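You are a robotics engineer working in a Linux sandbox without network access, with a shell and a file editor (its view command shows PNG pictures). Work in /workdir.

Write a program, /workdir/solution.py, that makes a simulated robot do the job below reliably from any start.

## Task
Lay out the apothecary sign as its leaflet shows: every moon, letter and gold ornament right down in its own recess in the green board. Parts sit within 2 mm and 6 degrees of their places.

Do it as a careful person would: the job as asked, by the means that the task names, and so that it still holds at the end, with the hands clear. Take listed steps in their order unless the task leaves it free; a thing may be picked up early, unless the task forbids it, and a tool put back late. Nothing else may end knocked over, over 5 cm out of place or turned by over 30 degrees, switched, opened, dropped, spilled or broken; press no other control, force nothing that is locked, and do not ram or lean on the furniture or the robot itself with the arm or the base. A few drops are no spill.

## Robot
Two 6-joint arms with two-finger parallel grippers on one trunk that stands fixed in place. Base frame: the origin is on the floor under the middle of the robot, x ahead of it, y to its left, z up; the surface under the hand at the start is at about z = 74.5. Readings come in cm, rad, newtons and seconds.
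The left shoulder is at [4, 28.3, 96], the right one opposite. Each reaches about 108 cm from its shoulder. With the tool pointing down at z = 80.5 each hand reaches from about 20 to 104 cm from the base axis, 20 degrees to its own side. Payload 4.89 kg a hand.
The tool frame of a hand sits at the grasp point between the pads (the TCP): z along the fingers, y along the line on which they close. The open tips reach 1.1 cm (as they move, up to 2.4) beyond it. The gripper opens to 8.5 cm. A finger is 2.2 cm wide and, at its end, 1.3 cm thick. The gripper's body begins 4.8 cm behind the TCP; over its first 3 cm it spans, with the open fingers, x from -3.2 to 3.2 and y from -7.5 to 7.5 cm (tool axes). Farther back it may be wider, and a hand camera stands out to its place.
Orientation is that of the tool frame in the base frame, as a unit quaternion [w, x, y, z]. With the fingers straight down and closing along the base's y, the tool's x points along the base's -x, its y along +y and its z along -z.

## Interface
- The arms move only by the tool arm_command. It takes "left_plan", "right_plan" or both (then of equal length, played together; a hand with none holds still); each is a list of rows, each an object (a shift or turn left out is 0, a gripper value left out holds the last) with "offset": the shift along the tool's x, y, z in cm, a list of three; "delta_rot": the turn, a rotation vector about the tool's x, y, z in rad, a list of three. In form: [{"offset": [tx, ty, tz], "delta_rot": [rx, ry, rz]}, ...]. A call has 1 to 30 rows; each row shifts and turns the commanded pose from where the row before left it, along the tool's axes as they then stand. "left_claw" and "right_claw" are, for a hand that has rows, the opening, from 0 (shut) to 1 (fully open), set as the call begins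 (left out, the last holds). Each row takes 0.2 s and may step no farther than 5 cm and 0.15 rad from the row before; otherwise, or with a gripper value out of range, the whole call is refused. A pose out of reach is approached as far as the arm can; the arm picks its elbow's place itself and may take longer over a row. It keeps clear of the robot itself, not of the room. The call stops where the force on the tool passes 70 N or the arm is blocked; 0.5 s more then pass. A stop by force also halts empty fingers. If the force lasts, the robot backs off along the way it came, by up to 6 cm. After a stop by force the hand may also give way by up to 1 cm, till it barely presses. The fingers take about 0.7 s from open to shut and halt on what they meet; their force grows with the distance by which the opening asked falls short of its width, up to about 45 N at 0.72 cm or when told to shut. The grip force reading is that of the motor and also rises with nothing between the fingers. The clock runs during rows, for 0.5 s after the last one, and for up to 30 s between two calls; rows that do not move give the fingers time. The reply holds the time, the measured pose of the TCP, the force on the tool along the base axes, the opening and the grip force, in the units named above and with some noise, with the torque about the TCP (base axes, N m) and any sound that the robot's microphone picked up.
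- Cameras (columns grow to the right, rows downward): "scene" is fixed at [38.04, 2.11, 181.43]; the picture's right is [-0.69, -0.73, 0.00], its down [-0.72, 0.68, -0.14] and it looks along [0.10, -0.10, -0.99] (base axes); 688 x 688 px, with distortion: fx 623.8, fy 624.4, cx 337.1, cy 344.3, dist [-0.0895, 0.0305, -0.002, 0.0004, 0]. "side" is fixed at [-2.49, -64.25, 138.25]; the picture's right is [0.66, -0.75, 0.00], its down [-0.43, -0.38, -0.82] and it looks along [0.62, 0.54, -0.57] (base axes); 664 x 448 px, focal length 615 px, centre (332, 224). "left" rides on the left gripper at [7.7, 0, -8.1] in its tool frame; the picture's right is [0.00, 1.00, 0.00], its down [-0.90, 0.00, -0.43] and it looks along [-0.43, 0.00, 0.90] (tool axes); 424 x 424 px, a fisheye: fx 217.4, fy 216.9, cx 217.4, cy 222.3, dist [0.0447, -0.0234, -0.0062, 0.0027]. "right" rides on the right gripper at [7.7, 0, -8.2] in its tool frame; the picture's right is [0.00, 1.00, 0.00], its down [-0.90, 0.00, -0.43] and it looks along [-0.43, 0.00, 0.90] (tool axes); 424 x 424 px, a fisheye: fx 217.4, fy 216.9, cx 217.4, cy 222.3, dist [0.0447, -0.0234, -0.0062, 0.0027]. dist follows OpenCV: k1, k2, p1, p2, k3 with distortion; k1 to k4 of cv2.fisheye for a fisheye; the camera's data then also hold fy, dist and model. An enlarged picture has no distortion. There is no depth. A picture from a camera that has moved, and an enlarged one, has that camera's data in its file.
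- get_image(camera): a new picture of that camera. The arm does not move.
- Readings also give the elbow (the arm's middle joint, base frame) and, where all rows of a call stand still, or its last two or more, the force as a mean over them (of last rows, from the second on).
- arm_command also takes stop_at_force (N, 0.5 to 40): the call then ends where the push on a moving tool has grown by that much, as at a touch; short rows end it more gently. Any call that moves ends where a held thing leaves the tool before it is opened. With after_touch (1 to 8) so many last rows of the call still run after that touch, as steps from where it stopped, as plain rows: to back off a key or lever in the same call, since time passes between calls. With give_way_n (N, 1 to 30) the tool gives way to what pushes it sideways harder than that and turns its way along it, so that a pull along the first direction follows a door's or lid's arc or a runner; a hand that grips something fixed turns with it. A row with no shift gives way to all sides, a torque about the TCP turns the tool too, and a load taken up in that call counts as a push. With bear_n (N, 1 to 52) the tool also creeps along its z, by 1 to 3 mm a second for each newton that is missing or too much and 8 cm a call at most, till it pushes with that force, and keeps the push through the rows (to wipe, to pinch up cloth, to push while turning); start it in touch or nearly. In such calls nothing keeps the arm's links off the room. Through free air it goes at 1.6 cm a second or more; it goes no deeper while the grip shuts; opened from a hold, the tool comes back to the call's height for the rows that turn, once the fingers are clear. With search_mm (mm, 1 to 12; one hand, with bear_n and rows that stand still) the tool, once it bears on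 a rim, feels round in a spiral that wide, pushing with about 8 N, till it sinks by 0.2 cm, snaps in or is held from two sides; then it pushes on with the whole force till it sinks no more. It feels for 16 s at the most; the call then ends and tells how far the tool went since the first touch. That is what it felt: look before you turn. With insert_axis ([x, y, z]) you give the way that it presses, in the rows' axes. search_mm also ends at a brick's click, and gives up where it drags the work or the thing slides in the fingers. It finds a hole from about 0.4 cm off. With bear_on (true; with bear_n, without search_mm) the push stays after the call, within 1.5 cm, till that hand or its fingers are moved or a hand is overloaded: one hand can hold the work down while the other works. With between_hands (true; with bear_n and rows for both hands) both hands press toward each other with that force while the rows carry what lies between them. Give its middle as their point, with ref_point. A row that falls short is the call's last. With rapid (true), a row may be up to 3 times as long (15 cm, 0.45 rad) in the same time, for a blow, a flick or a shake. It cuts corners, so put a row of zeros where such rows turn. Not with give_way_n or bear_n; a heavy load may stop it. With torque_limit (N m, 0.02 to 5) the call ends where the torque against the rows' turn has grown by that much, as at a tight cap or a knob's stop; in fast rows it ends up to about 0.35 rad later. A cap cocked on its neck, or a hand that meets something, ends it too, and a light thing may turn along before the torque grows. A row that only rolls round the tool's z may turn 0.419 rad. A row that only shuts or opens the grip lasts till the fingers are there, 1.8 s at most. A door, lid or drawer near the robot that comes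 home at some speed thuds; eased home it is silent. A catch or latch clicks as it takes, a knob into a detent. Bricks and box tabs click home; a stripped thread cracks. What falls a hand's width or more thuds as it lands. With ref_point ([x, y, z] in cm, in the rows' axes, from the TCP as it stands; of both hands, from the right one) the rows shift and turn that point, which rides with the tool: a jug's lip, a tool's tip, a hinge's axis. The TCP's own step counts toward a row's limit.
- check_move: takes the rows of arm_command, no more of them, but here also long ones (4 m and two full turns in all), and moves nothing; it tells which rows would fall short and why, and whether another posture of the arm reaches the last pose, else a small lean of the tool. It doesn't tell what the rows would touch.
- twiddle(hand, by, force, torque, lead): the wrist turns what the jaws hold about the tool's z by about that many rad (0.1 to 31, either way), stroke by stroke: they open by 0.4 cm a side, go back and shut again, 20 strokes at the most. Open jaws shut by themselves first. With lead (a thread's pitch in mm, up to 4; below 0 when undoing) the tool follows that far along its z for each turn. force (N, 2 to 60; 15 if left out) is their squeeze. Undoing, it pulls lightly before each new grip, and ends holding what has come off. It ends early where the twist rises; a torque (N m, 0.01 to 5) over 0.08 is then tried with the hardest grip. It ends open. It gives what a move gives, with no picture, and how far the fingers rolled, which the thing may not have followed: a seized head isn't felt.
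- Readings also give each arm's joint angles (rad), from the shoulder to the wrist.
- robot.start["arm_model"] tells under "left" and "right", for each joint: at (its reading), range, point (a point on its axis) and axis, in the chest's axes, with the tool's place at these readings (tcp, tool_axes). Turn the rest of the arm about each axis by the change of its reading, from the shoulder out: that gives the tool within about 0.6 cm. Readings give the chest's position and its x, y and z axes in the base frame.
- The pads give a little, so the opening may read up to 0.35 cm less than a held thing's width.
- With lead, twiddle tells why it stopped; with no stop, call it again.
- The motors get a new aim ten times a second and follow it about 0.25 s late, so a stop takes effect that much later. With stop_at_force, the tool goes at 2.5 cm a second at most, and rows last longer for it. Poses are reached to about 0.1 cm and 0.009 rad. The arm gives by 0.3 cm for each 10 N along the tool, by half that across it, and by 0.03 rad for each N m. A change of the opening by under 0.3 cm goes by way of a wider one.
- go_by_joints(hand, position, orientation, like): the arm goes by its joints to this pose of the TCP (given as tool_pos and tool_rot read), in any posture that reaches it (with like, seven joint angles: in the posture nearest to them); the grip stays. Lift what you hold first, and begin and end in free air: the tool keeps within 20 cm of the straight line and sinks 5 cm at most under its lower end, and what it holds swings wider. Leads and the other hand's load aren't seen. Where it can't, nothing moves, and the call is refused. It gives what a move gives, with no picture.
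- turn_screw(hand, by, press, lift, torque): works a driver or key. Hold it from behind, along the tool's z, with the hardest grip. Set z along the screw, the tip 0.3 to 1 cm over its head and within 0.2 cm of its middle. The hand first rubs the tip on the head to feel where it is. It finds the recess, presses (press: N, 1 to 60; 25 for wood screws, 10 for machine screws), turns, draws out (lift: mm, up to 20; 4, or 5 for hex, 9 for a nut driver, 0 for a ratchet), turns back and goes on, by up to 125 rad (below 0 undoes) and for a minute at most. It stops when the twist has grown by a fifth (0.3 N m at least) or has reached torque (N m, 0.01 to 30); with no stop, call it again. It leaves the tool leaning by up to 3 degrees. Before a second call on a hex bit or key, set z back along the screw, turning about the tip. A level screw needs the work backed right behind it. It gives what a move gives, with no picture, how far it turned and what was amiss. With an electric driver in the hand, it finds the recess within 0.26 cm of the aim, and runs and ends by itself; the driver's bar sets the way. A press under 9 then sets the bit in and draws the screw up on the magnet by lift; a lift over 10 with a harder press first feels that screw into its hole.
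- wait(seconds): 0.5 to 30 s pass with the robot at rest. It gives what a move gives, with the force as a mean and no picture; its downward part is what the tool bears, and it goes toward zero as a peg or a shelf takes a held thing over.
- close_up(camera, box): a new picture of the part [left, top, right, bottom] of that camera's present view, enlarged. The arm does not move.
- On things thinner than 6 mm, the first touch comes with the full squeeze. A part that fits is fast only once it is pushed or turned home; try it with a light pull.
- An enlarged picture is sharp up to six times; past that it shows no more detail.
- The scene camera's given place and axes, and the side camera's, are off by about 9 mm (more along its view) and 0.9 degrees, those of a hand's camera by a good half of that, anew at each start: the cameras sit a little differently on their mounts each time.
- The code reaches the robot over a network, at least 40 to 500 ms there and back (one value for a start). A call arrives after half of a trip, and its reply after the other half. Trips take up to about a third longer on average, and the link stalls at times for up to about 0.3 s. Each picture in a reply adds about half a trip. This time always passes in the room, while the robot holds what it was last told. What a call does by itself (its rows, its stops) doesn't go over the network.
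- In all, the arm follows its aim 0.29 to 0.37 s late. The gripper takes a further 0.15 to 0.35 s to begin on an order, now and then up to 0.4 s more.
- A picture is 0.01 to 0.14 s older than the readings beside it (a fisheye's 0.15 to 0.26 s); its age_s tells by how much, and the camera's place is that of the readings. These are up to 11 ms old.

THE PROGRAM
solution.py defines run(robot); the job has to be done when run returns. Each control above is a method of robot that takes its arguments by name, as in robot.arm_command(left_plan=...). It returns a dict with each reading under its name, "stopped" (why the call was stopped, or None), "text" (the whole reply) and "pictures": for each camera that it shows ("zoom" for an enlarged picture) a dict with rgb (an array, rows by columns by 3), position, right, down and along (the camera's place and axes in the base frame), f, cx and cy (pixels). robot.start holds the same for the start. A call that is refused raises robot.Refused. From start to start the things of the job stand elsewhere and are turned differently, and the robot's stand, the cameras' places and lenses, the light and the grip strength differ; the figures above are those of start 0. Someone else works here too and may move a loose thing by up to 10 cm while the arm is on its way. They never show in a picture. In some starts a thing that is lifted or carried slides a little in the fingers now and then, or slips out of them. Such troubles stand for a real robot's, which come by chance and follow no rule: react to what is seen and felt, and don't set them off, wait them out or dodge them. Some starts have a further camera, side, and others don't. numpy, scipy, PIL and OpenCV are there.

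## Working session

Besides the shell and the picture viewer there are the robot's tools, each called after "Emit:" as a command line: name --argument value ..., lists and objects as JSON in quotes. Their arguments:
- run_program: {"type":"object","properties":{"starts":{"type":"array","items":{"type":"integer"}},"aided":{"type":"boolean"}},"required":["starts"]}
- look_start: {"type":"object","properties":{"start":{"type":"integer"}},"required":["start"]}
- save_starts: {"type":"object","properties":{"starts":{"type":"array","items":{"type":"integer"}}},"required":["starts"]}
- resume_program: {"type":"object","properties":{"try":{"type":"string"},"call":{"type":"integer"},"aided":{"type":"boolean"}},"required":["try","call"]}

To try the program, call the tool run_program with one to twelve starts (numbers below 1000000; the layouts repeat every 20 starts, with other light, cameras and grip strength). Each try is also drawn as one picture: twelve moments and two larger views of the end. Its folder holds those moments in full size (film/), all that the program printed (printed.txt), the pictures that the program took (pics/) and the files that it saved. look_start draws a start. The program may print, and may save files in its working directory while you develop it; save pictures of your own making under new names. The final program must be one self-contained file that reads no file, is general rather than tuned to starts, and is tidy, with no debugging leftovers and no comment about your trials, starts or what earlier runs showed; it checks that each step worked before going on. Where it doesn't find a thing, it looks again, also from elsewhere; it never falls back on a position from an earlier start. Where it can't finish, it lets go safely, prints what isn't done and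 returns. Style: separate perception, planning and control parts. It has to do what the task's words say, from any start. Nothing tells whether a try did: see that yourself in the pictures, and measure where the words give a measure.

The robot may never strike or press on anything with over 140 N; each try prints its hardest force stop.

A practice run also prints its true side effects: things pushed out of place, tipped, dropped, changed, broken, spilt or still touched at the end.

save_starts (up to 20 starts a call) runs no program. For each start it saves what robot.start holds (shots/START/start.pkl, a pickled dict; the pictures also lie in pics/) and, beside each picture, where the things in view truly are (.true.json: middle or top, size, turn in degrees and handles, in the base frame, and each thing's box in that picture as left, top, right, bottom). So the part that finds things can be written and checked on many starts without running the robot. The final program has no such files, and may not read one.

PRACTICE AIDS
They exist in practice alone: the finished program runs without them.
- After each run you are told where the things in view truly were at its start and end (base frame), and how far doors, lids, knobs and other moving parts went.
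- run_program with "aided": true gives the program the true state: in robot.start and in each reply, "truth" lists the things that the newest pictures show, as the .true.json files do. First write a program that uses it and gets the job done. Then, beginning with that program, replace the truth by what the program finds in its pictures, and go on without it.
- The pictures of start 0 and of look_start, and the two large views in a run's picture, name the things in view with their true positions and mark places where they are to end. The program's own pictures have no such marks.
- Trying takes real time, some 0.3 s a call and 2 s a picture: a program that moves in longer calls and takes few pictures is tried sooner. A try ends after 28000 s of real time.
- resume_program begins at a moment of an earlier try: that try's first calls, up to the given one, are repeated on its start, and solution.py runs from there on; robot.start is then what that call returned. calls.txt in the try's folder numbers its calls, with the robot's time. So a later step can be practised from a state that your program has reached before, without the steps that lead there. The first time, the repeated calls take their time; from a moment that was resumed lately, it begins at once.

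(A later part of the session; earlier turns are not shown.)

```bash
cd /workdir && cat src/40_plan.py
```

```text
# ======================================================================================
# Planning. A hand's frame is at its grasp point, with z up the fingers, y along the line
# on which they close, and the camera on the side of -x.
# ======================================================================================

SHOULDERS = {"left": np.array([4, 28.3]), "right": np.array([4, -28.3])}
REACH = 92  # of a wrist, from the middle of its range
RANGE_MIDDLES = {"left": np.array([4, 42, 94]), "right": np.array([4, -42, 94])}
WRIST, WRIST_OFFSET = np.array([0, 0, 24]), 10  # its place, and its distance from the joint before
TWIST_LIMIT = 2.8  # of a hand's yaw from the direction of its arm
LEAN_LIMIT = 1.1
FULL_OPENING = 8.5
PAD_WIDTH, FINGER_THICKNESS = 2.2, 1.3
APPROACH_GAP = 0.4  # the least by which the fingers open wider than a part to take it
RELEASE_GAP = 0.32  # and by how much to leave it in its recess
SET_DOWN_GAP = 0.8  # or on the table
LOOK_HEIGHT = 10.0  # of the grasp point over the table, to look and to travel empty
CARRY_HEIGHT = 2.9  # of a carried part's underside over the table
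SET_ASIDE_COST = 4.0
SLIGHT_TILT = 0.17  # up to which a part is handled as a level one
# Height of the fingertips over a part's underside, how deep they take it into its recess,
# the hand's lean and the cost. Held high, it lets the fingertips' taper pass a close
# neighbour; a leaning hand gets it away from the leaflet, but only to set it aside.
LEVEL_STYLES = ((0.55, 0.38, 0, 0), (0.78, 0.25, 0, 1), (0.6, 0, 0.3, 0.5), (0.6, 0, -0.3, 0.5))
RIGHTING_STYLES = tuple((0.5 + 0.6 * abs(lean), 0, lean, 0)
                        for lean in (0, 0.3, -0.3, 0.6, -0.6, 0.95, -0.95))


@dataclass
class Table:
    """What is known of the things on the table."""
    board: np.ndarray
    leaflet: np.ndarray = None
    loose: list = field(default_factory=list)
    filled: list = field(default_factory=list)
    brushed: set = field(default_factory=set)
    extent: np.ndarray = None  # a polygon that is surely on the table

    @property
    def height(self):
        return self.board[2, 3] - BOARD_THICKNESS

    @property
    def empty(self):
        return [seat for seat in SEATS if seat not in self.filled]

    @property
    def parts(self):
        return self.loose + [Part(seat.shape, self.board @ seat.pose) for seat in self.filled]

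    def over_board(self, points, by=0):
        """Which of these points lie over the board, this far inside its outline."""
        return distance_to(BOARD_OUTLINE, carry(inverse(self.board), points)[:, :2]) < -by

    def on_board(self, part):
        return self.over_board(part.outline(), 0.2).any()

    def support(self, part):
        """The height of the table or of the board's top if a part lies level on it, else None."""
        z = self.board[2, 3] if self.on_board(part) else self.height
        leans = tilt_of(part.pose) > 0.07 or any(
            other.shape is not part.shape and part.overlaps(other) for other in self.loose)
        return z if abs(part.pose[2, 3] - z) < 0.17 and not leans else None

    def lies_flat(self, part):
        """Whether a part rests on the table itself."""
        return self.support(part) == self.height

    def stance(self, part):
        """The pose by which to take a part, without a tilt too slight to be sure of."""
        if tilt_of(part.pose) > SLIGHT_TILT:
            return part.pose
        return levelled(part.pose, self.support(part))

    def protrusion(self, seat, part):
        """By how much a part, as seen, stands too high in this seat; endless if not in it."""
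        miss = inverse(self.board @ seat.pose) @ part.pose
        laps = 2 * np.pi / part.shape.period if part.shape.period else 0
        if (part.shape is not seat.shape or apart(miss, np.eye(4)) > 0.4 or miss[2, 3] > 0.35
                or abs(wrap(laps * yaw_of(miss))) > 0.15 * laps or tilt_of(miss) > 0.4):
            return np.inf
        return carry(miss, part.shape.outline)[:, 2].max()

    def unexplained(self, readings, part):
        """Those readings of a part that cannot be of another known one, nor in the table."""
        return [seen for seen in readings if seen.body()[:, 2].min() > self.height - 0.5
                and not any(other.holds(carry(seen.pose, seen.shape.centre))
                            for other in self.parts if other is not part)]

    def note_fingers(self, pose, opening):
        """Keep in mind the seated parts that fingers at this pose may have brushed."""
        self.brushed.update(seat for seat in self.filled if clearance(
            pose, opening, Part(seat.shape, self.board @ seat.pose).brim()) < 0.2)

    def note(self, sightings):
        """Take sightings of parts on the table into what is known; gives the known parts."""
        wanted, noted = [seat.shape for seat in self.empty], []
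        for seen in sort_out([part for part in sightings if self.lies_flat(part)], wanted, 0.72):
            twins = [part for part in self.loose if part.shape is seen.shape]
            known = min((part for part in twins if part not in noted), default=None,
                        key=lambda part: apart(part.pose, seen.pose))
            if known is None or (apart(known.pose, seen.pose) > 12
                                 and len(twins) < wanted.count(seen.shape)):
                self.loose.append(known := seen)
            known.adopt(seen)
            noted.append(known)
        return noted

    def leaflet_points(self):
        if self.leaflet is None:
            return np.zeros((0, 3))
        face = np.meshgrid(np.linspace(-0.5, 0.5, 43) * LEAFLET_WIDTH,
                           np.linspace(0, LEAFLET_HEIGHT, 30))
        return carry(self.leaflet @ LEAFLET_FACE, np.stack(face, -1).reshape(-1, 2))

    def low_points(self, without):
        """Points on the top edges of the board and of all parts but one."""
        points = [part.brim() for part in self.parts if part is not without]
        points.append(carry(self.board, trace_loops([BOARD_OUTLINE], 0.25)[0]))
        points.append(carry(self.board, at_height(trace_loops(BEADING, 0.25)[0], BEADING_HEIGHT)))
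        return np.concatenate(points)

    def ground_points(self, spot, half):
        """Points on the table and on the board's top, in a square about a pose."""
        marks = np.arange(-half, half, 0.5)
        grid = np.stack(np.meshgrid(marks, marks), -1).reshape(-1, 2) + spot[:2, 3]
        return np.c_[grid, self.height + BOARD_THICKNESS * self.over_board(grid)]


def tip_depth(opening):
    """How far the fingertips reach past the grasp point; they swing on a linkage."""
    return np.sqrt(5.715 ** 2 - (opening / 2 - 0.49) ** 2) - 3.27


def hand_blocks(opening, load):
    """The hand as blocks that rise without end: x from, x to, |y| from, |y| to, lowest z."""
    pad, half, tip = PAD_WIDTH / 2, opening / 2, -tip_depth(opening)
    blocks = [[-pad, pad, half, half + 1.1, tip],  # fingertips
              [-pad, pad, half, half + FINGER_THICKNESS, tip + 0.3],  # fingers
              [-1.9, 1.9, half, half + 4, tip + 3],  # linkage
              [-3.2, 3.2, 0, min(half + 5, 7.5), 4.8],  # body
              [-10.5, 0, 0, 3, 6],  # camera
              [-6, 6, 0, 6, 12]]  # wrist
    return np.array(blocks + [[-load, load, 0, load, tip - 1]] * (load > 0))


def hand_corners(opening):
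    return np.array([(x, side * y, z) for x0, x1, _, y, z in hand_blocks(opening, 0)
                     for x in (x0, x1) for side in (1, -1)])


def clearance(pose, opening, points, load=0):
    """The least level gap between these points and the hand, as it comes down to this pose
    with a load of this radius."""
    x, y, z = carry(inverse(pose), points).T[:, :, None]
    x0, x1, y0, y1, lowest = hand_blocks(opening, load).T
    dx, dy = np.maximum(x0 - x, x - x1), np.maximum(y0 - abs(y), abs(y) - y1)
    gaps = np.hypot(np.maximum(dx, 0), np.maximum(dy, 0)) + np.minimum(np.maximum(dx, dy), 0)
    return float(gaps[z > lowest - 0.08].min(initial=10))


def bearing(side, pose):
    x, y = pose[:2, 3] - SHOULDERS[side]
    return np.arctan2(y, x)


def twist(side, pose):
    return wrap(yaw_of(pose) - bearing(side, pose))


def stretch(side, pose):
    return float(np.linalg.norm(carry(pose, WRIST) - RANGE_MIDDLES[side]))


def nearer_side(pose):
    return "left" if pose[1, 3] > 0 else "right"


def reaches(side, pose):
    """Whether a hand can take this pose. As it leans outward, the joint before its wrist sinks."""
    inward, _, up = (level(0, 0, 0, -bearing(side, pose @ rigid(WRIST))) @ pose)[:3, 2]
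    joint_height = WRIST[2] * up + WRIST_OFFSET * min(inward, 0) / np.hypot(inward, up)
    return stretch(side, pose) < REACH and abs(twist(side, pose)) < TWIST_LIMIT and joint_height > 9


@dataclass(eq=False)
class Grasp:
    pose: np.ndarray  # the hand in the part's frame
    width: float
    depth: float  # to which the part can be taken into its recess; 0 if not at all
    merit: float


def pad_contact(x, y, middle, half):
    """Where two pads of this half width touch an outline: the lower and upper y, the lever
    with which they resist a turn of the part, and the x at which they bear."""
    between = abs(x - middle) < half
    x, y = x[between], y[between]
    lower, upper = x[y < y.min() + 0.025], x[y > y.max() - 0.025]
    lever = min(lower.max() - upper.min(), upper.max() - lower.min())
    bearing_at = (max(lower.min(), upper.min()) + min(lower.max(), upper.max())) / 2
    return y.min(), y.max(), lever, bearing_at


@lru_cache(None)
def grasps_of(shape, styles=LEVEL_STYLES):
    """The grasps by a part's edges in which it stays as it lay, also if the aim is a little off."""
    points = trace_loops([shape.outline], 0.02)[0]
    grasps = []
    for yaw in np.radians(np.arange(0, 180, 2 if shape.period else 10)):
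        back = level(0, 0, 0, -yaw)
        x, y, _ = carry(back, points).T
        balance = carry(back, shape.centre)[0]
        for middle in 0.15 * (np.round(balance / 0.15) + np.arange(-8, 9)):
            narrow, true, wide = (pad_contact(x, y, middle, PAD_WIDTH / 2 + error)
                                  for error in (-0.2, 0, 0.2))
            low, high, _, bearing_at = true
            slope = (wide[1] - wide[0] - narrow[1] + narrow[0]) / 0.4
            merit = (min(narrow[2], wide[2], 0.9) - 0.5 * slope
                     - 0.25 * abs(bearing_at - balance) - 0.15 * abs(middle - bearing_at))
            if merit < -0.15 or high - low > 7:
                continue
            for (tips, depth, lean, cost), flip in product(styles, (0, np.pi)):
                pose = (inverse(back) @ level(middle, (low + high) / 2, tips, flip)
                        @ rigid((-0.7 * lean * abs(lean), 0, 0), (0, lean, 0))
                        @ rigid((0, 0, tip_depth(high - low))))
                grasps.append(Grasp(pose, high - low, depth if merit > 0.15 else 0, merit - cost))
    return sorted(grasps, key=lambda grasp: -grasp.merit)


def pinches_of(part):
    """The grasps from above across the two faces of a part that stands about on its side."""
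    shape, up = part.shape, part.pose[2, :3]
    width = (shape.height + shape.top) / 2
    for yaw, aside, bite in product((0, np.pi), (0, 0.8, -0.8), (0.8, 1.3)):
        frame = (rigid(shape.centre, (0, 0, np.arctan2(up[1], up[0])))
                 @ rigid(turn=(0, np.pi / 2, 0)) @ level(0, 0, 0, yaw + np.pi / 2))
        x, _, z = carry(inverse(frame), trace_loops([shape.outline], 0.1)[0]).T
        top = z[abs(x - aside) < PAD_WIDTH / 3].max(initial=-np.inf)
        if top > -np.inf:
            yield Grasp(frame @ rigid((aside, 0, top - bite + tip_depth(width))), width, 0,
                        0.4 * bite - 0.3 * abs(aside))


def laying(shape, held, opening):
    """The pose in which to set a held part on the plane z = 0: as nearly face up as the hand
    can lean without touching first, and a little deeper than the part can go."""
    toward = level(0, 0, 0, np.arctan2(held[1, 2], held[0, 2]))
    leans = np.linspace(0, min(tilt_of(held), LEAN_LIMIT), 23)
    ups = carry(toward, np.c_[np.sin(leans), 0 * leans, np.cos(leans)])
    part_low = (carry(held, shape.body) @ ups.T).min(0)
    hand_low = (hand_corners(opening + SET_DOWN_GAP) @ ups.T).min(0) - 0.12
    best = np.argmax(leans * (hand_low > part_low - 0.1))
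    pose = rigid(turn=-leans[best] * toward[:3, 1]) @ held
    pose[:3, 3] = 0, 0, pose[2, 3] - min(part_low[best] + 0.3, hand_low[best])
    return level(0, 0, 0, -yaw_of(pose)) @ pose


def overbalance(shape, pose):
    """The angle by which a part, let go in this pose, is past the point of falling face up."""
    uphill = np.arctan2(pose[2, 1], pose[2, 0])
    lever = ((shape.centre[:2] - shape.outline) @ [np.cos(uphill), np.sin(uphill)]).max()
    return np.arctan2(lever, shape.height / 2) - tilt_of(pose)


def righting_grasps(part):
    """The grasps of a part that lies aslant, on its side or face down, rated also by how far
    toward face up they let it be set down. From face down that takes two goes."""
    shape, grasps = part.shape, []
    by_edges = grasps_of(shape, RIGHTING_STYLES)
    from_below = [replace(grasp, pose=shape.mirror @ grasp.pose @ np.diag([1, -1, 1, 1]))
                  for grasp in by_edges]
    for grasp in [*by_edges, *from_below, *pinches_of(part)]:
        lean = tilt_of(part.pose @ grasp.pose)
        if lean < 0.75:
            margin = overbalance(shape, laying(shape, inverse(grasp.pose), grasp.width))
            if margin > -0.75:
                grasps.append(replace(grasp, merit=grasp.merit - lean ** 2 + 3 * min(margin - 0.3, 0)))
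    return sorted(grasps, key=lambda grasp: -grasp.merit)


class Room:
    """Rates poses of a hand near one spot by the room that is left around it. A leaning hand
    sweeps wider than an upright one; what is not over the floor is left out."""

    def __init__(self, table, spot, without, leaning=False, floor=0):
        reach = 14 if leaning else 8
        low = np.concatenate([table.low_points(without), table.ground_points(spot, reach - 2)])
        self.low, self.leaflet = (
            points[np.linalg.norm(points[:, :2] - spot[:2, 3], axis=1) < near]
            for points, near in ((low[low[:, 2] > floor], reach), (table.leaflet_points(), 2 * reach)))

    def gap(self, pose, opening):
        return min(clearance(pose, opening, self.low), clearance(pose, opening, self.leaflet) - 0.7)

    def cost(self, side, pose, opening):
        gap = self.gap(pose, opening) if reaches(side, pose) else 0
        if gap < 0.03:
            return np.inf
        return (2 * max(0.6 - gap, 0) + 0.1 * max(1.5 - gap, 0) + 0.02 * twist(side, pose) ** 2
                + 0.01 * stretch(side, pose))


@dataclass
class Plan:
    side: str
    grasp: Grasp
    opening: float  # with which to come down on the part
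    place: np.ndarray  # the part's pose in the board's frame; None if it has to be set aside
    score: float


def plan_transfer(table, part, seat, tried):
    """The best way to take a part up and, in the same grasp if there is one, to its seat.
    Grasps like those that have been tried in vain count for less."""
    tumbled = tilt_of(part.pose) > SLIGHT_TILT
    grasps = righting_grasps(part) if tumbled else grasps_of(part.shape)
    at_part = Room(table, part.pose, part, leaning=tumbled)
    at_seat = Room(table, table.board @ seat.pose, part)
    turns = np.arange(0, 2 * np.pi - 0.01, part.shape.period or np.pi / 6)
    places = [seat.pose @ level(0, 0, 0, turn) for turn in turns]
    best = None
    for grasp, side in product(grasps, SHOULDERS):
        if best and grasp.merit - (0 if grasp.depth else SET_ASIDE_COST) < best.score:
            continue
        pose, opening = part.pose @ grasp.pose, grasp.width + APPROACH_GAP
        alike = np.cos([yaw_of(grasp.pose) - yaw_of(other.pose) for other in tried])
        score = grasp.merit - np.sum(0.3 * alike ** 20 + 0.1 * (alike + 1))
        score -= at_part.cost(side, pose, opening)
        if score <= (best.score if best else -np.inf):
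            continue
        released = raised(table.board, RECESS_DEPTH - grasp.depth)
        costs = [at_seat.cost(side, released @ place @ grasp.pose, grasp.width + RELEASE_GAP)
                 if grasp.depth else np.inf for place in places]
        score -= min(*costs, SET_ASIDE_COST)
        if best is None or score > best.score:
            opening += np.clip(at_part.gap(pose, opening) - 0.2, 0, 1.2 if tumbled else 0.6)
            place = places[np.argmin(costs)] if min(costs) < SET_ASIDE_COST else None
            best = Plan(side, grasp, opening, place, score)
    return best


def free_spot(table, part, seat, side, held, opening):
    """A hand's pose in which to set a held part on the open table: in reach of the hand that is
    nearer to its seat, and turned as far toward that as this hand allows."""
    taken = np.concatenate([table.low_points(part), table.leaflet_points() - [7, 0, 0]])
    (x0, y0), (x1, y1) = table.extent.min(0), table.extent.max(0)
    spots = np.stack(np.meshgrid(np.arange(x0, x1), np.arange(y0, y1)), -1).reshape(-1, 2)
    spots = spots[~table.over_board(spots)]
    laid = laying(part.shape, held, opening)
    hand = laid @ inverse(held)
    room = np.minimum(cKDTree(taken[:, :2]).query(spots)[0] - part.shape.radius,
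                      -distance_to(table.extent, spots) - 1).clip(max=2.5 + 3 * tilt_of(laid))
    middle = RANGE_MIDDLES[nearer_side(table.board @ seat.pose)]
    beyond = np.linalg.norm(spots - middle[:2], axis=1) > REACH - 4
    order = np.argsort(0.04 * np.linalg.norm(spots - part.pose[:2, 3], axis=1) - room + 5 * beyond)
    turns = np.arange(-6, 6) * np.pi / 6
    for spot in spots[order[room[order] > 0.3]]:
        there = Room(table, level(*spot, 0, 0), part, leaning=True, floor=table.height)
        poses = [level(*spot, table.height, yaw_of(table.board) + turn) @ hand for turn in turns]
        costs = np.array([there.cost(side, pose, opening + SET_DOWN_GAP) for pose in poses])
        if costs.min() < 1.2:
            return poses[np.argmin(costs + 0.2 * abs(turns) * (tilt_of(laid) < 0.1))]
    return None


def plan_drag(table, part):
    """A short level shift that takes a part away from what hems it in."""
    body = part.body()
    footprint = hull_of(body[:, :2])
    points = np.concatenate([table.low_points(part), table.leaflet_points() - [3, 0, 0]])
    points = points[(points[:, 2] > body[:, 2].min() + 0.3)
                    & (np.linalg.norm(points - part.pose[:3, 3], axis=1) < 12), :2]

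    def room(shift):
        beyond = max(distance_to(table.extent, part.pose[:2, 3] + shift), 0)
        return distance_to(footprint + shift, points).min(initial=2.5) - beyond

    shift = max(circle(2.5), key=lambda shift: sum(room(shift * step / 4) for step in range(1, 5)))
    return at_height(shift, 0)


def between(side, start, goal, pace):
    """Poses in even steps to the goal, turning the way that keeps the twist within limits."""
    shift = goal[:3, 3] - start[:3, 3]
    turn = twist(side, goal) - twist(side, start) + wrap(bearing(side, goal) - bearing(side, start))
    tilt0, tilt1 = (turn_of(inverse(levelled(pose)) @ pose) for pose in (start, goal))
    angle = abs(turn) + np.linalg.norm(tilt1 - tilt0)
    count = int(np.ceil(max(np.linalg.norm(shift) / pace, angle / 0.14, 1)))
    return [level(*(start[:3, 3] + share * shift), yaw_of(start) + share * turn)
            @ rigid(turn=tilt0 + share * (tilt1 - tilt0))
            for share in np.arange(1, count + 1) / count]


def route(table, side, start, goal, opening, load):
    """Stops on the way to a goal: straight there, or by a detour in front of the leaflet."""
    points, ways = table.leaflet_points(), []
    for back in (0, 4, 8, 14, 22):
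        shift = rigid((-back, 0, 0))
        stops = [shift @ start, shift @ goal, goal] if back else [goal]
        gaps = np.array([clearance(pose, opening, points, load)
                         for a, b in zip([start] + stops, stops) for pose in between(side, a, b, 2)])
        ways.append((np.sum(np.maximum(2.5 - gaps, 0) ** 3) + 0.2 * back, stops))
        if gaps.min() > 2.5:
            break
    return min(ways, key=lambda way: way[0])[1]


def first_clear(table, side, poses, opening, load=0):
    """The first of these poses that is in reach and well clear of the leaflet, else the best."""
    points = table.leaflet_points()
    return max(poses, key=lambda pose: (reaches(side, pose),
                                        min(clearance(pose, opening, points, load), 2)))


def ring_about(table, side, spot):
    """The poses that are free from which to see a spot from above and from several sides."""
    points = table.leaflet_points()
    poses = [level(*spot[:2, 3], table.height + LOOK_HEIGHT, bearing(side, spot) + turn)
             @ rigid((ahead, 0, 0))
             for turn, ahead in ((-1.6, -9), (-0.8, -9), (0, -9), (0, 5), (0.8, -9), (1.6, -9))]
    return [pose for pose in poses
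            if reaches(side, pose) and clearance(pose, FULL_OPENING, points) > 2]


def vantage(table, side, spot, height):
    """A pose from which to look down on a spot, drawn back as far as need be."""
    pose = level(*spot[:2, 3], table.height + height, bearing(side, spot))
    return first_clear(table, side, [pose @ rigid((-back, 0, 0)) for back in range(0, 30, 2)],
                       FULL_OPENING)
```

```bash
cd /workdir && cat src/50_control.py
```

```text
# ======================================================================================
# Control
# ======================================================================================

FLIP = rigid(turn=(0, np.pi, 0))  # from a hand's frame to its tool frame, and back
ROWS_PER_CALL = 30
POSE_SCATTER = 0.035  # with which the arm reaches a commanded pose


class Camera:
    def __init__(self, robot, name):
        self.robot, self.name = robot, name
        self.lens = robot.start["pictures"][name]
        self.error = np.eye(4)

    def whole(self):
        return View(self.robot.get_image(camera=self.name)["pictures"][self.name], self.error)

    def close_up(self, spot, radius, reported=None):
        """An enlarged view of a level disc; the whole view if the disc is out of it."""
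        pose = (camera_pose(self.lens) if reported is None else reported) @ self.error
        pixels = to_pixels(self.lens, carry(inverse(pose), spot + at_height(circle(radius), 0)))
        size = np.array(self.lens["rgb"].shape[1::-1])
        low, high = np.clip(pixels.min(0), 0, size), np.clip(pixels.max(0) + 1, 0, size)
        if (high - low).min() < 20:
            return self.whole()
        reply = self.robot.close_up(camera=self.name, box=[int(edge) for edge in (*low, *high)])
        return View(reply["pictures"]["zoom"], self.error)


class Hand:
    """One arm. Rows are relative to the commanded pose, which is followed here as the aim."""

    def __init__(self, robot, side):
        self.robot, self.side, self.reply = robot, side, robot.start
        self.bias = np.zeros(3)  # what the readings lack to agree with the pictures' data
        self.camera = Camera(robot, side)
        self.mount = inverse(self.pose) @ camera_pose(self.camera.lens)
        self.aim, self.aim_variance = self.pose, 0.2 ** 2

    def reading(self, name):
        return self.reply[f"{self.side}_{name}"]

    @property
    def pose(self):
        w, x, y, z = self.reading("tool_rot")
        turn = Rotation.from_quat([x, y, z, w]).as_rotvec()
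        return rigid(self.reading("tool_pos") + self.bias, turn) @ FLIP

    @property
    def opening(self):
        return float(self.reading("gripper_width"))

    @property
    def force(self):
        return np.array(self.reply.get(f"{self.side}_mean force", self.reading("ft_force")))

    def pose_in(self, view):
        """The pose as a picture's data give it, which is finer than the readings."""
        return view.reported @ inverse(self.mount)

    def learn_mount(self, poses, views):
        """Tell the camera's place from the readings' bias, by views at several turns."""
        cameras = [view.reported for view in views]
        terms = np.concatenate([np.c_[camera[:3, :3], -np.eye(3, 2)] for camera in cameras])
        gaps = np.concatenate([pose[:3, 3] - camera[:3, 3] for pose, camera in zip(poses, cameras)])
        solution = np.linalg.lstsq(terms, gaps, rcond=None)[0]
        turns = [(inverse(camera) @ pose)[:3, :3] for pose, camera in zip(poses, cameras)]
        self.mount = inverse(rigid(solution[:3], Rotation.from_matrix(turns).mean().as_rotvec()))
        self.bias[:2] += solution[3:]
        self.aim = rigid((*solution[3:], 0)) @ self.aim

    def look(self, spot, radius):
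        return self.camera.close_up(np.asarray(spot), radius, self.pose @ self.mount)

    def look_past(self, spot, radius, held=np.zeros((0, 3))):
        """A view without what the gripper, and points of a held part in its frame, hide."""
        view = self.look(spot, radius)
        wide = self.opening / 2 + FINGER_THICKNESS + 0.3
        corners = np.array([(-1.4, wide, -2.7), (1.4, wide, -2.7), (-2.2, wide + 3, 1),
                            (-3.5, 7.5, 4.8), (3.5, 7.5, 4.8)])
        view.ignore(carry(self.pose_in(view), np.concatenate([corners, corners * [1, -1, 1], held])))
        return view

    def command(self, rows, opening=None, **options):
        if opening is not None:
            options[f"{self.side}_claw"] = float(np.clip(opening / FULL_OPENING, 0, 1))
        self.reply = self.robot.arm_command(**{f"{self.side}_plan": rows}, **options)
        return not self.reply["stopped"]

    def follow(self, poses, opening=None, **options):
        """Go through these poses. True if nothing stopped the hand; it is at rest either way."""
        steps = [inverse(a @ FLIP) @ b @ FLIP for a, b in zip([self.aim] + poses, poses)]
        rows = [{"offset": step[:3, 3].tolist(), "delta_rot": turn_of(step).tolist()}
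                for step in steps]
        if all(self.command(rows[first:first + ROWS_PER_CALL], opening, **options)
               for first in range(0, len(rows), ROWS_PER_CALL)):
            return True
        self.reply = self.robot.wait(seconds=0.6)
        return False

    def move(self, *stops, pace=4.0, opening=None):
        """Go through free air, coming to rest at each stop. True if the hand got there."""
        poses = []
        for start, stop in zip((self.aim,) + stops, stops):
            poses += between(self.side, start, stop, pace) + [stop] * 2
        free = self.follow(poses, opening)
        miss = inverse(stops[-1]) @ self.pose
        if not free or np.linalg.norm(miss[:3, 3]) > 0.5 or np.linalg.norm(turn_of(miss)) > 0.03:
            self.aim, self.aim_variance = self.pose, 0.1 ** 2
            return False
        self.aim_variance += (0.002 * apart(self.aim, stops[-1])) ** 2 + 0.01 ** 2
        trust = self.aim_variance / (self.aim_variance + POSE_SCATTER ** 2)
        self.aim = stops[-1] @ rigid(trust * miss[:3, 3], 0.25 * turn_of(miss))
        self.aim_variance *= 1 - trust
        return True

    def advance(self, goal, force, pace):
        """Go straight to a pose nearby, or till something resists. True if nothing did."""
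        way = (goal - self.aim)[:3, 3]
        poses = between(self.side, self.aim, goal, pace) + [goal] * 3
        free = self.follow(poses, stop_at_force=force)
        short = 0 if free else (goal - self.pose)[:3, 3] @ way / (way @ way + 1e-9)
        self.aim = rigid(-short * way) @ goal
        return free

    def lower(self, z, force, pace):
        return self.advance(lifted_to(self.aim, z), force, pace)

    def wipe(self, shift, force):
        """Go sideways while pressing down with this force."""
        poses = between(self.side, self.aim, rigid(shift) @ self.aim, 0.25)
        self.follow([self.aim] * 4 + poses, bear_n=force)
        self.aim, self.aim_variance = self.pose, 0.2 ** 2

    def rise(self, z):
        """Go straight up, if the hand is below this height. True if it got there."""
        return self.aim[2, 3] > z - 0.1 or self.move(lifted_to(self.aim, z), pace=1.5)

    def retreat(self, z):
        """Draw the fingers back along their length, then go up to this height."""
        back = self.aim @ rigid((0, 0, 2.5))
        self.move(back, lifted_to(back, max(z, back[2, 3])), pace=1.5)

    def grip(self, opening):
        self.command([{}] * 6, opening)
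```

```bash
cd /workdir && cat src/60_job.py
```

```text
# ======================================================================================
# The job
# ======================================================================================

TABLE_GUESS = 74.5
PARKING = {"left": level(28, 55, 100, 0), "right": level(28, -55, 100, 0)}
SQUEEZE = 0.85  # by which the opening asked falls short of a part's width
ATTEMPTS = 10  # at one seat in one round
# Turn, pitch, roll and height of the hand for the views that calibrate its camera.
CALIBRATION_VIEWS = [(0, 0, 0, 15), (1.9, 0, 0, 8), (0.7, 0.35, 0, 10), (0, -0.4, 0, 12),
                     (-0.7, 0, 0.3, 11), (-1.9, 0, 0, 8)]
# Where, in the hand's frame, to feel for a recess when the rim gives no hint.
PROBES = 0.09 * np.array([(1, 0, 0), (-1, 0, 0), (0, 1, 0), (0, -1, 0), (0, 0, 0)])


class Stuck(Exception):
    """The job cannot go on."""


@dataclass
class Hold:
    """A part between the fingers."""
    hand: Hand
    part: Part
    seat: Seat
    grasp: Grasp
    pose: np.ndarray  # of the part in the hand's frame

    @property
    def kept(self):
        return self.hand.opening > self.grasp.width - 0.5

    def body(self):
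        """Points that span the part, in the hand's frame."""
        return carry(self.pose, 1.1 * self.part.shape.body)

    def hand_for(self, pose, z):
        """The hand's pose that puts the part over this pose with its underside at this height."""
        return levelled(pose, z) @ inverse(self.pose)


class Job:
    def __init__(self, robot):
        self.scene = Camera(robot, "scene")
        self.hands = {side: Hand(robot, side) for side in PARKING}
        self.table = Table(level(62, 0, TABLE_GUESS + BOARD_THICKNESS, -np.pi / 2))
        self.first_view = None  # of the scene, before anything was touched
        self.hold = None

    # ---- Getting about -----------------------------------------------------------------

    def go(self, hand, goal, opening=None):
        """Go to a pose round the leaflet, rising before anything else."""
        load = self.hold.part.shape.radius if self.hold and self.hold.hand is hand else 0
        if not hand.rise(min(goal[2, 3], self.table.height + LOOK_HEIGHT)):
            return False
        stops = route(self.table, hand.side, hand.aim, goal, max(hand.opening, opening or 0), load)
        return hand.move(*stops, pace=2.5 if load else 4.0, opening=opening)

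    def park(self, but=None):
        for hand in self.hands.values():
            if hand is not but and apart(hand.aim, PARKING[hand.side]) > 2:
                self.go(hand, PARKING[hand.side])

    def travel(self, hand, goal, opening=FULL_OPENING):
        """Take an empty hand to a pose, with the other one out of the way."""
        self.park(but=hand)
        return self.go(hand, goal, opening)

    def nearer_hand(self, pose):
        return self.hands[nearer_side(pose)]

    # ---- Finding the board and the leaflet, and calibrating the cameras ------------------

    def sight_board(self):
        """Find the board roughly, with the scene camera or else with a hand's."""
        table = self.table
        self.park()
        middle = level(60, 0, table.board[2, 3], 0)
        whole = self.scene.whole()
        self.first_view = self.first_view or whole
        board = find_board(whole, middle, 45, table.empty)
        leaflet = find_leaflet(whole, table.height)
        table.leaflet = table.leaflet if leaflet is None else leaflet
        for hand in self.hands.values():
            if board is None:
                self.travel(hand, level(52, 0, 108, 0), opening=1)
                board = find_board(hand.look_past(middle[:3, 3], 35), middle, 45, table.empty)
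        if board is None:
            raise Stuck("the board is not to be seen")
        table.board = levelled(board, middle[2, 3])

    def calibrate_hand(self, hand):
        """Find how a hand's camera sits; gives the board's pose as that camera sees it."""
        for _ in range(3):
            board, views, poses = self.table.board, [], []
            for turn, pitch, roll, height in CALIBRATION_VIEWS:
                pose = level(*board[:2, 3], board[2, 3] + height, bearing(hand.side, board) + turn)
                self.travel(hand, pose @ rigid(turn=(roll, pitch, 0)), opening=1)
                views.append(hand.look_past(board[:3, 3], height / 2 + 9))
                poses.append(hand.pose)
            hand.learn_mount(poses, views)
            seen = find_board(views[0], board, 28, self.table.empty)
            if seen is not None:
                error, board, worst = calibrate(views, seen, self.table.empty)
                if worst < 0.06:
                    hand.camera.error = error
                    return board
            self.sight_board()
        raise Stuck(f"the {hand.side} hand's camera cannot be calibrated")

    def calibrate_cameras(self):
        table = self.table
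        boards = [self.calibrate_hand(hand) for hand in self.hands.values()]
        table.board = levelled(boards[-1], np.mean([board[2, 3] for board in boards]))
        for hand, board in zip(self.hands.values(), boards):  # make both agree on its height
            camera = raised(hand.mount @ hand.camera.error, table.board[2, 3] - board[2, 3])
            hand.camera.error = inverse(hand.mount) @ camera
        self.park()
        view = self.scene.close_up(table.board[:3, 3], 22)
        seen = find_board(view, table.board, 24, table.empty)
        if seen is not None and apart(seen, table.board) < 4:
            seen = align([view], seen, BoardEdges(table.empty), FREE, 0.4).pose
            self.scene.error = inverse(view.reported) @ table.board @ inverse(seen) @ view.pose

    # ---- Finding the parts -------------------------------------------------------------

    def survey(self):
        """Find the board, the leaflet and the parts on the table with the scene camera."""
        table, found = self.table, []
        self.sight_board()
        for x, y in product((45, 79), (-45, -15, 15, 45)):
            view = self.scene.close_up(np.array([x, y, table.height + 1]), 26)
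            found += find_parts(view, level(x, y, table.height, 0), 17)
        table.loose = [part for part in table.loose if not table.lies_flat(part)]
        table.loose = sort_out([*table.loose, *filter(table.lies_flat, found)],
                               [seat.shape for seat in table.empty])
        known = [part.outline() for part in table.loose] + [carry(table.board, BOARD_OUTLINE)]
        known += [] if table.extent is None else [at_height(table.extent, 0)]
        table.extent = hull_of(np.concatenate(known)[:, :2])

    def measure(self, hand, part):
        """Update the height and tilt of a part that is about where it is thought to be, by close
        views from where the hand is and from a step aside. True if it is there."""
        spot, radius = part.pose[:3, 3] + [0, 0, 1], part.shape.radius + 2
        first = hand.look(spot, radius)
        steps = [hand.aim @ rigid((x, y, 0)) for x, y in ((8, 0), (3, 8), (3, -8), (-3, 8), (-7, 0))]
        self.travel(hand, first_clear(self.table, hand.side, steps, FULL_OPENING))
        seen = triangulate([first, hand.look(spot, radius)], part.shape, part.pose, 0.5)
        if seen.likeness > 0.62:
            part.adopt(seen)
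        return seen.likeness > 0.62

    def examine(self, part, spot):
        """Look from all round for a part in any posture at a spot. True if it is there."""
        table, views = self.table, []
        spot = level(*spot[:2], table.height + 1.3 + table.over_board(spot[None])[0], 0)
        hand = self.nearer_hand(spot)
        for pose in ring_about(table, hand.side, spot):
            self.travel(hand, pose)
            views.append(hand.look(spot[:3, 3], part.shape.radius + 4))
        readings = find_tumbled(views, part.shape, spot[:3, 3]) if len(views) > 1 else []
        seen = sort_out(table.unexplained(readings, part), [part.shape], 0.55)
        if seen:
            part.adopt(seen[0])
        return bool(seen)

    def search(self, part):
        """Look for a part that has come to lie on other things or has tumbled over, at the
        spots that the scene camera suggests. True if it is found; its pose is then new."""
        table = self.table
        self.park()
        around = level(*part.pose[:2, 3], table.board[2, 3] + 0.3, 0)
        found = find_parts(self.scene.close_up(around[:3, 3], 22), around, 14, [part.shape])
        twins = [other for other in table.parts if other.shape is part.shape and other is not part]
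        found = [seen for seen in found if all(apart(seen.pose, twin.pose) > 1 for twin in twins)]
        spots = [seen.pose[:3, 3] for seen in sort_out(found, [part.shape])]
        whole = self.scene.whole()
        for other in table.parts:
            if other is not part:
                whole.ignore(carry(other.pose, other.shape.body * [1.1, 1.1, 1]))
        changes = find_changes(whole, self.first_view, around, part.shape.gold)
        changes = [spot for spot in changes if distance_to(table.extent, spot[:2]) < 15]
        spots += sorted(changes, key=lambda spot: np.linalg.norm(spot - around[:3, 3]))[:4]
        return any(self.examine(part, spot) for spot in spots)

    def scan(self, hand, pose, around, half):
        """Look from a pose at a square of the table; gives the parts that lie flat there."""
        table = self.table
        self.travel(hand, pose)
        view = hand.look(np.r_[around[:2, 3], table.height + 1], half + 3)
        return table.note(find_parts(view, level(*around[:2, 3], table.height, 0), half))

    def locate(self, hand, part, near_view):
        """Look for a part where it should be, then ever more widely; forget it if it is gone."""
        table = self.table
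        if table.lies_flat(part):
            found = part in self.scan(hand, near_view, part.pose, 5)
        else:
            self.travel(hand, near_view)
            found = self.measure(hand, part) or self.examine(part, part.pose[:3, 3])
        found = (found or part in self.scan(hand, vantage(table, hand.side, part.pose, 24), part.pose, 14)
                 or self.search(part))
        if not found:
            table.loose.remove(part)
        return found

    def sweep_table(self, shape):
        """Search the whole table with the hand cameras till a part of this shape is known."""
        table = self.table
        for y, x in product((0, 24, 48, -24, -48), (52, 74)):
            around = level(x, y, table.height, 0)
            hand = self.nearer_hand(around)
            seen = self.scan(hand, vantage(table, hand.side, around, 24), around, 14)
            if any(part.shape is shape for part in seen):
                return
        if self.search(part := Part(shape, table.board)):
            table.loose.append(part)

    def part_for(self, seat):
        """A loose part for this seat: one that lies on the board, else the nearest."""
        table = self.table
        for search in (lambda: None, self.survey, lambda: self.sweep_table(seat.shape)):
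            search()
            parts = [part for part in table.loose if part.shape is seat.shape]
            if parts:
                return min(parts, key=lambda part: (not table.on_board(part),
                                                    apart(part.pose, table.board @ seat.pose)))
        return None

    # ---- Handling a part ---------------------------------------------------------------

    def touch(self, hand, part):
        """Set the shut fingertips lightly on a part; gives how much higher it is than thought."""
        table = self.table
        top = part.body()[:, 2].max() + tip_depth(0)
        middle = carry(part.pose, [0, 0, part.shape.height / 2])
        poses = [level(*middle[:2], top, yaw_of(hand.aim) + turn) for turn in (0, 1.6, -1.6, 3.1)]
        pose = first_clear(table, hand.side, poses, 0)
        if not (self.travel(hand, lifted_to(pose, max(table.height + LOOK_HEIGHT, top + 3)), 0)
                and hand.move(raised(pose, 0.8), pace=2)):
            return np.inf
        hand.lower(top - 0.15 - 0.7 * part.shape.radius * np.sin(tilt_of(part.pose)), 6, pace=0.12)
        return hand.pose[2, 3] - top

    def drag(self, hand, part):
        """Slide a part that cannot be grasped into more room, under the fingertips."""
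        if self.touch(hand, part) < 1:
            shift = plan_drag(self.table, part)
            hand.wipe(shift, 4)
            part.pose = rigid(shift) @ part.pose
        hand.rise(self.table.height + LOOK_HEIGHT)

    def pick(self, part, seat, plan):
        """Close the fingers on a part. True if they hold it."""
        hand, grasp = self.hands[plan.side], plan.grasp
        pose = part.pose @ grasp.pose
        above = pose @ rigid((0, 0, 1.5 + 2 * tilt_of(pose)))
        self.table.note_fingers(pose, plan.opening)
        if (self.travel(hand, lifted_to(above, self.table.height + LOOK_HEIGHT), plan.opening)
                and hand.move(above, pace=2) and hand.advance(pose, 4, pace=0.25)):
            hand.grip(grasp.width - SQUEEZE)
            held = inverse(hand.pose) @ part.pose
            held = rigid((0, -(held @ grasp.pose)[1, 3], 0)) @ held  # the pads centre it
            if abs(hand.opening - grasp.width) < 0.45:
                self.hold = Hold(hand, part, seat, grasp, held)
                return True
            hand.grip(max(plan.opening, hand.opening + RELEASE_GAP))
        hand.retreat(self.table.height + LOOK_HEIGHT)
        return False

    def let_go(self, gap):
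        """Open and rise, leaving the part where the hand was."""
        hold, self.hold = self.hold, None
        hand = hold.hand
        hand.grip(max(hand.opening, hold.grasp.width) + gap)
        hold.part.pose = levelled(hand.pose @ hold.pose, self.table.height)
        self.table.note_fingers(hand.pose, hand.opening)
        hand.retreat(self.table.height + LOOK_HEIGHT)

    def convey(self, goal):
        """Lift the held part and take the hand to a pose. False if the part is lost."""
        hold = self.hold
        hand, start = hold.hand, hold.hand.pose
        for _ in range(2):
            if hold.kept and not self.go(hand, goal):
                hand.grip(hold.grasp.width - SQUEEZE)
            else:
                break
        if hold.kept:
            return True
        self.let_go(RELEASE_GAP)
        back = (start - hand.pose)[:3, 3] * [1, 1, 0]  # a loss is noticed some way further on
        hold.part.pose = rigid(back * 8 / max(np.linalg.norm(back), 8)) @ hold.part.pose
        return False

    def put_down(self, goal=None):
        """Set the held part on the open table, by this pose of the hand or where there is room."""
        table, hold = self.table, self.hold
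        hand = hold.hand
        if goal is None:
            goal = free_spot(table, hold.part, hold.seat, hand.side, hold.pose, hold.grasp.width)
        if goal is None:
            goal = raised(hold.part.pose @ inverse(hold.pose), -0.3)
        hanging = hand.pose[2, 3] - carry(hand.pose, hold.body())[:, 2].min()
        z = max(goal[2, 3], table.height + hanging) + CARRY_HEIGHT + 1.5 * tilt_of(goal)
        if self.convey(lifted_to(goal, z)):
            hand.lower(goal[2, 3], 3, pace=0.2)
            self.let_go(SET_DOWN_GAP)

    def sight_recess(self, seat):
        """Measure the board afresh, close by this seat. False if it is no longer there."""
        table, hold = self.table, self.hold
        view = hold.hand.look_past((table.board @ seat.pose)[:3, 3], 6, hold.body())
        fit = align([view], table.board, BoardEdges(table.empty), LEVEL, 0.6)
        if fit.quality > 0.55:
            table.board = fit.pose
        return fit.quality > 0.55

    def check_hold(self):
        """Measure how the part lies in the hand. False if it has slid too far to trust that."""
        hold = self.hold
        hand, shape = hold.hand, hold.part.shape
        view = hand.look((hand.pose @ hold.pose)[:3, 3] + [0, 0, 0.8], shape.radius + 1)
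        expected = hand.pose_in(view) @ hold.pose
        seen = track(hold.part, view, expected)
        if seen is None:
            return False
        slide = inverse(expected) @ seen
        slide = slide if shape.period else rigid(slide[:3, 3])
        hold.pose = hold.pose @ slide
        return apart(slide, np.eye(4)) < 0.2 and abs(yaw_of(slide)) < 0.1

    def insert(self, place):
        """From over its recess, feel the held part into it. True if it went in."""
        table, hold = self.table, self.hold
        hand, nudge = hold.hand, np.zeros(3)

        def sinks(rim, depth):
            free = hand.lower(rim - depth, 12, pace=0.08) and hand.force[2] < 2
            return hand.pose[2, 3] < rim - (0.05 if free else 0.3)

        for probe in PROBES:
            if not (self.check_hold() and hold.kept):
                break
            entry = rigid(nudge) @ hold.hand_for(table.board @ place, table.board[2, 3])
            hand.move(lifted_to(entry, hand.aim[2, 3]), raised(entry, 0.25), pace=0.6)
            if sinks(entry[2, 3], 0.2) and sinks(entry[2, 3], hold.grasp.depth):
                return hold.kept
            push = hand.force * [1, 1, 0]
            strength = np.linalg.norm(push)
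            nudge = nudge + 0.06 * push / strength if strength > 0.7 else entry[:3, :3] @ probe
            hand.rise(entry[2, 3] + 0.5)
        return False

    def deliver(self, place):
        """Take the held part to its seat. True if it was let go in the recess."""
        table, hold = self.table, self.hold
        seat, source = hold.seat, raised(hold.hand.pose, -0.3) if table.lies_flat(hold.part) else None
        hover = hold.hand_for(table.board @ place, table.height + CARRY_HEIGHT)
        sights = [hover @ rigid((x, 0, z)) for x, z in ((5.5, 0), (4.5, 1), (3.5, 2), (2, 3), (0, 4))]
        if not self.convey(first_clear(table, hold.hand.side, sights, hold.grasp.width,
                                       seat.shape.radius)):
            return False
        if not self.sight_recess(seat):
            self.put_down(source)
            self.survey()
            return False
        if not self.convey(hold.hand_for(table.board @ place, table.height + CARRY_HEIGHT)):
            return False
        if not self.insert(place):
            self.put_down()
            return False
        self.let_go(RELEASE_GAP)
        hold.part.pose = table.board @ place
        return True

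    # ---- The whole ---------------------------------------------------------------------

    def accept(self, hand, seat, part):
        """Count the seat as filled if this part, as just measured, is down in it. Where the
        pictures leave a doubt, as they do with gold, the fingers feel how high it stands."""
        table = self.table
        protrusion = table.protrusion(seat, part)
        down = protrusion < 0.22 and not part.shape.gold
        if not down and protrusion < np.inf:
            down = self.touch(hand, Part(seat.shape, table.board @ seat.pose)) < 0.11
            hand.rise(table.height + LOOK_HEIGHT)
        if down:
            table.loose.remove(part)
            table.filled.append(seat)
        return down

    def attempt(self, seat, part, tried):
        """One go at getting a part into its seat, or else to where it is easier to take."""
        table = self.table
        plan = plan_transfer(table, part, seat, tried) if table.lies_flat(part) else None
        hand = self.hands[plan.side] if plan else self.nearer_hand(part.pose)
        views = [vantage(table, hand.side, part.pose, LOOK_HEIGHT)]
        if plan:
            views.insert(0, levelled(part.pose @ plan.grasp.pose, table.height + LOOK_HEIGHT))
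        found = self.locate(hand, part, first_clear(table, hand.side, views, FULL_OPENING))
        if not found or self.accept(hand, seat, part):
            return
        lies_level = table.support(part) is not None
        part.pose = table.stance(part)
        plan = plan_transfer(table, part, seat, tried)
        if plan is None:
            return self.drag(hand, part)
        hand = self.hands[plan.side]
        if not self.pick(part, seat, plan):
            tried.append(plan.grasp)
            if len(tried) % 2 == 0:
                self.drag(hand, part)
        elif plan.place is None or not lies_level:
            self.put_down()
            tried += [plan.grasp] * (not lies_level)
        elif not (self.deliver(plan.place) and self.measure(hand, part)
                  and self.accept(hand, seat, part)):
            tried.append(plan.grasp)

    def fill(self, seat):
        """Get a part into this seat, trying afresh after each mishap."""
        tried = []
        for _ in range(ATTEMPTS):
            part = None if seat in self.table.filled else self.part_for(seat)
            if part is None:
                return
            self.attempt(seat, part, tried)

    def review(self):
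        """Look over the sign with the hands away; a seat in doubt counts as empty again."""
        table = self.table
        self.sight_board()
        view = self.scene.close_up(table.board[:3, 3], 19)
        table.board = align([view], table.board, BoardEdges(table.empty, True), LEVEL, 0.6).pose
        for seat in list(table.filled):
            pose = table.board @ seat.pose
            seen = inspect(view, seat.shape, pose, 0.3, foot=False)
            if seat in table.brushed or seen.likeness < 0.45 or apart(seen.pose, pose) > 0.3:
                table.filled.remove(seat)
                table.loose.append(Part(seat.shape, pose))
        table.brushed.clear()

    def do(self):
        self.sight_board()
        self.calibrate_cameras()
        self.survey()
        for rounds_left in (2, 1, 0):
            for seat in self.table.empty:
                self.fill(seat)
            if rounds_left:
                self.review()
            if not self.table.empty:
                return

    def withdraw(self):
        """Set down anything that is still held, and take the hands away."""
        if self.hold:
            self.put_down()
        self.park()


def run(robot):
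    job = Job(robot)
    for stage in (job.do, job.withdraw):
        try:
            stage()
        except (Stuck, robot.Refused) as trouble:
            print(f"Stopped: {trouble}")
    for seat in job.table.empty:
        print(f"Not done: the {seat.shape.name} is not in its recess.")
    if not job.table.empty:
        print("The sign is laid out.")
```

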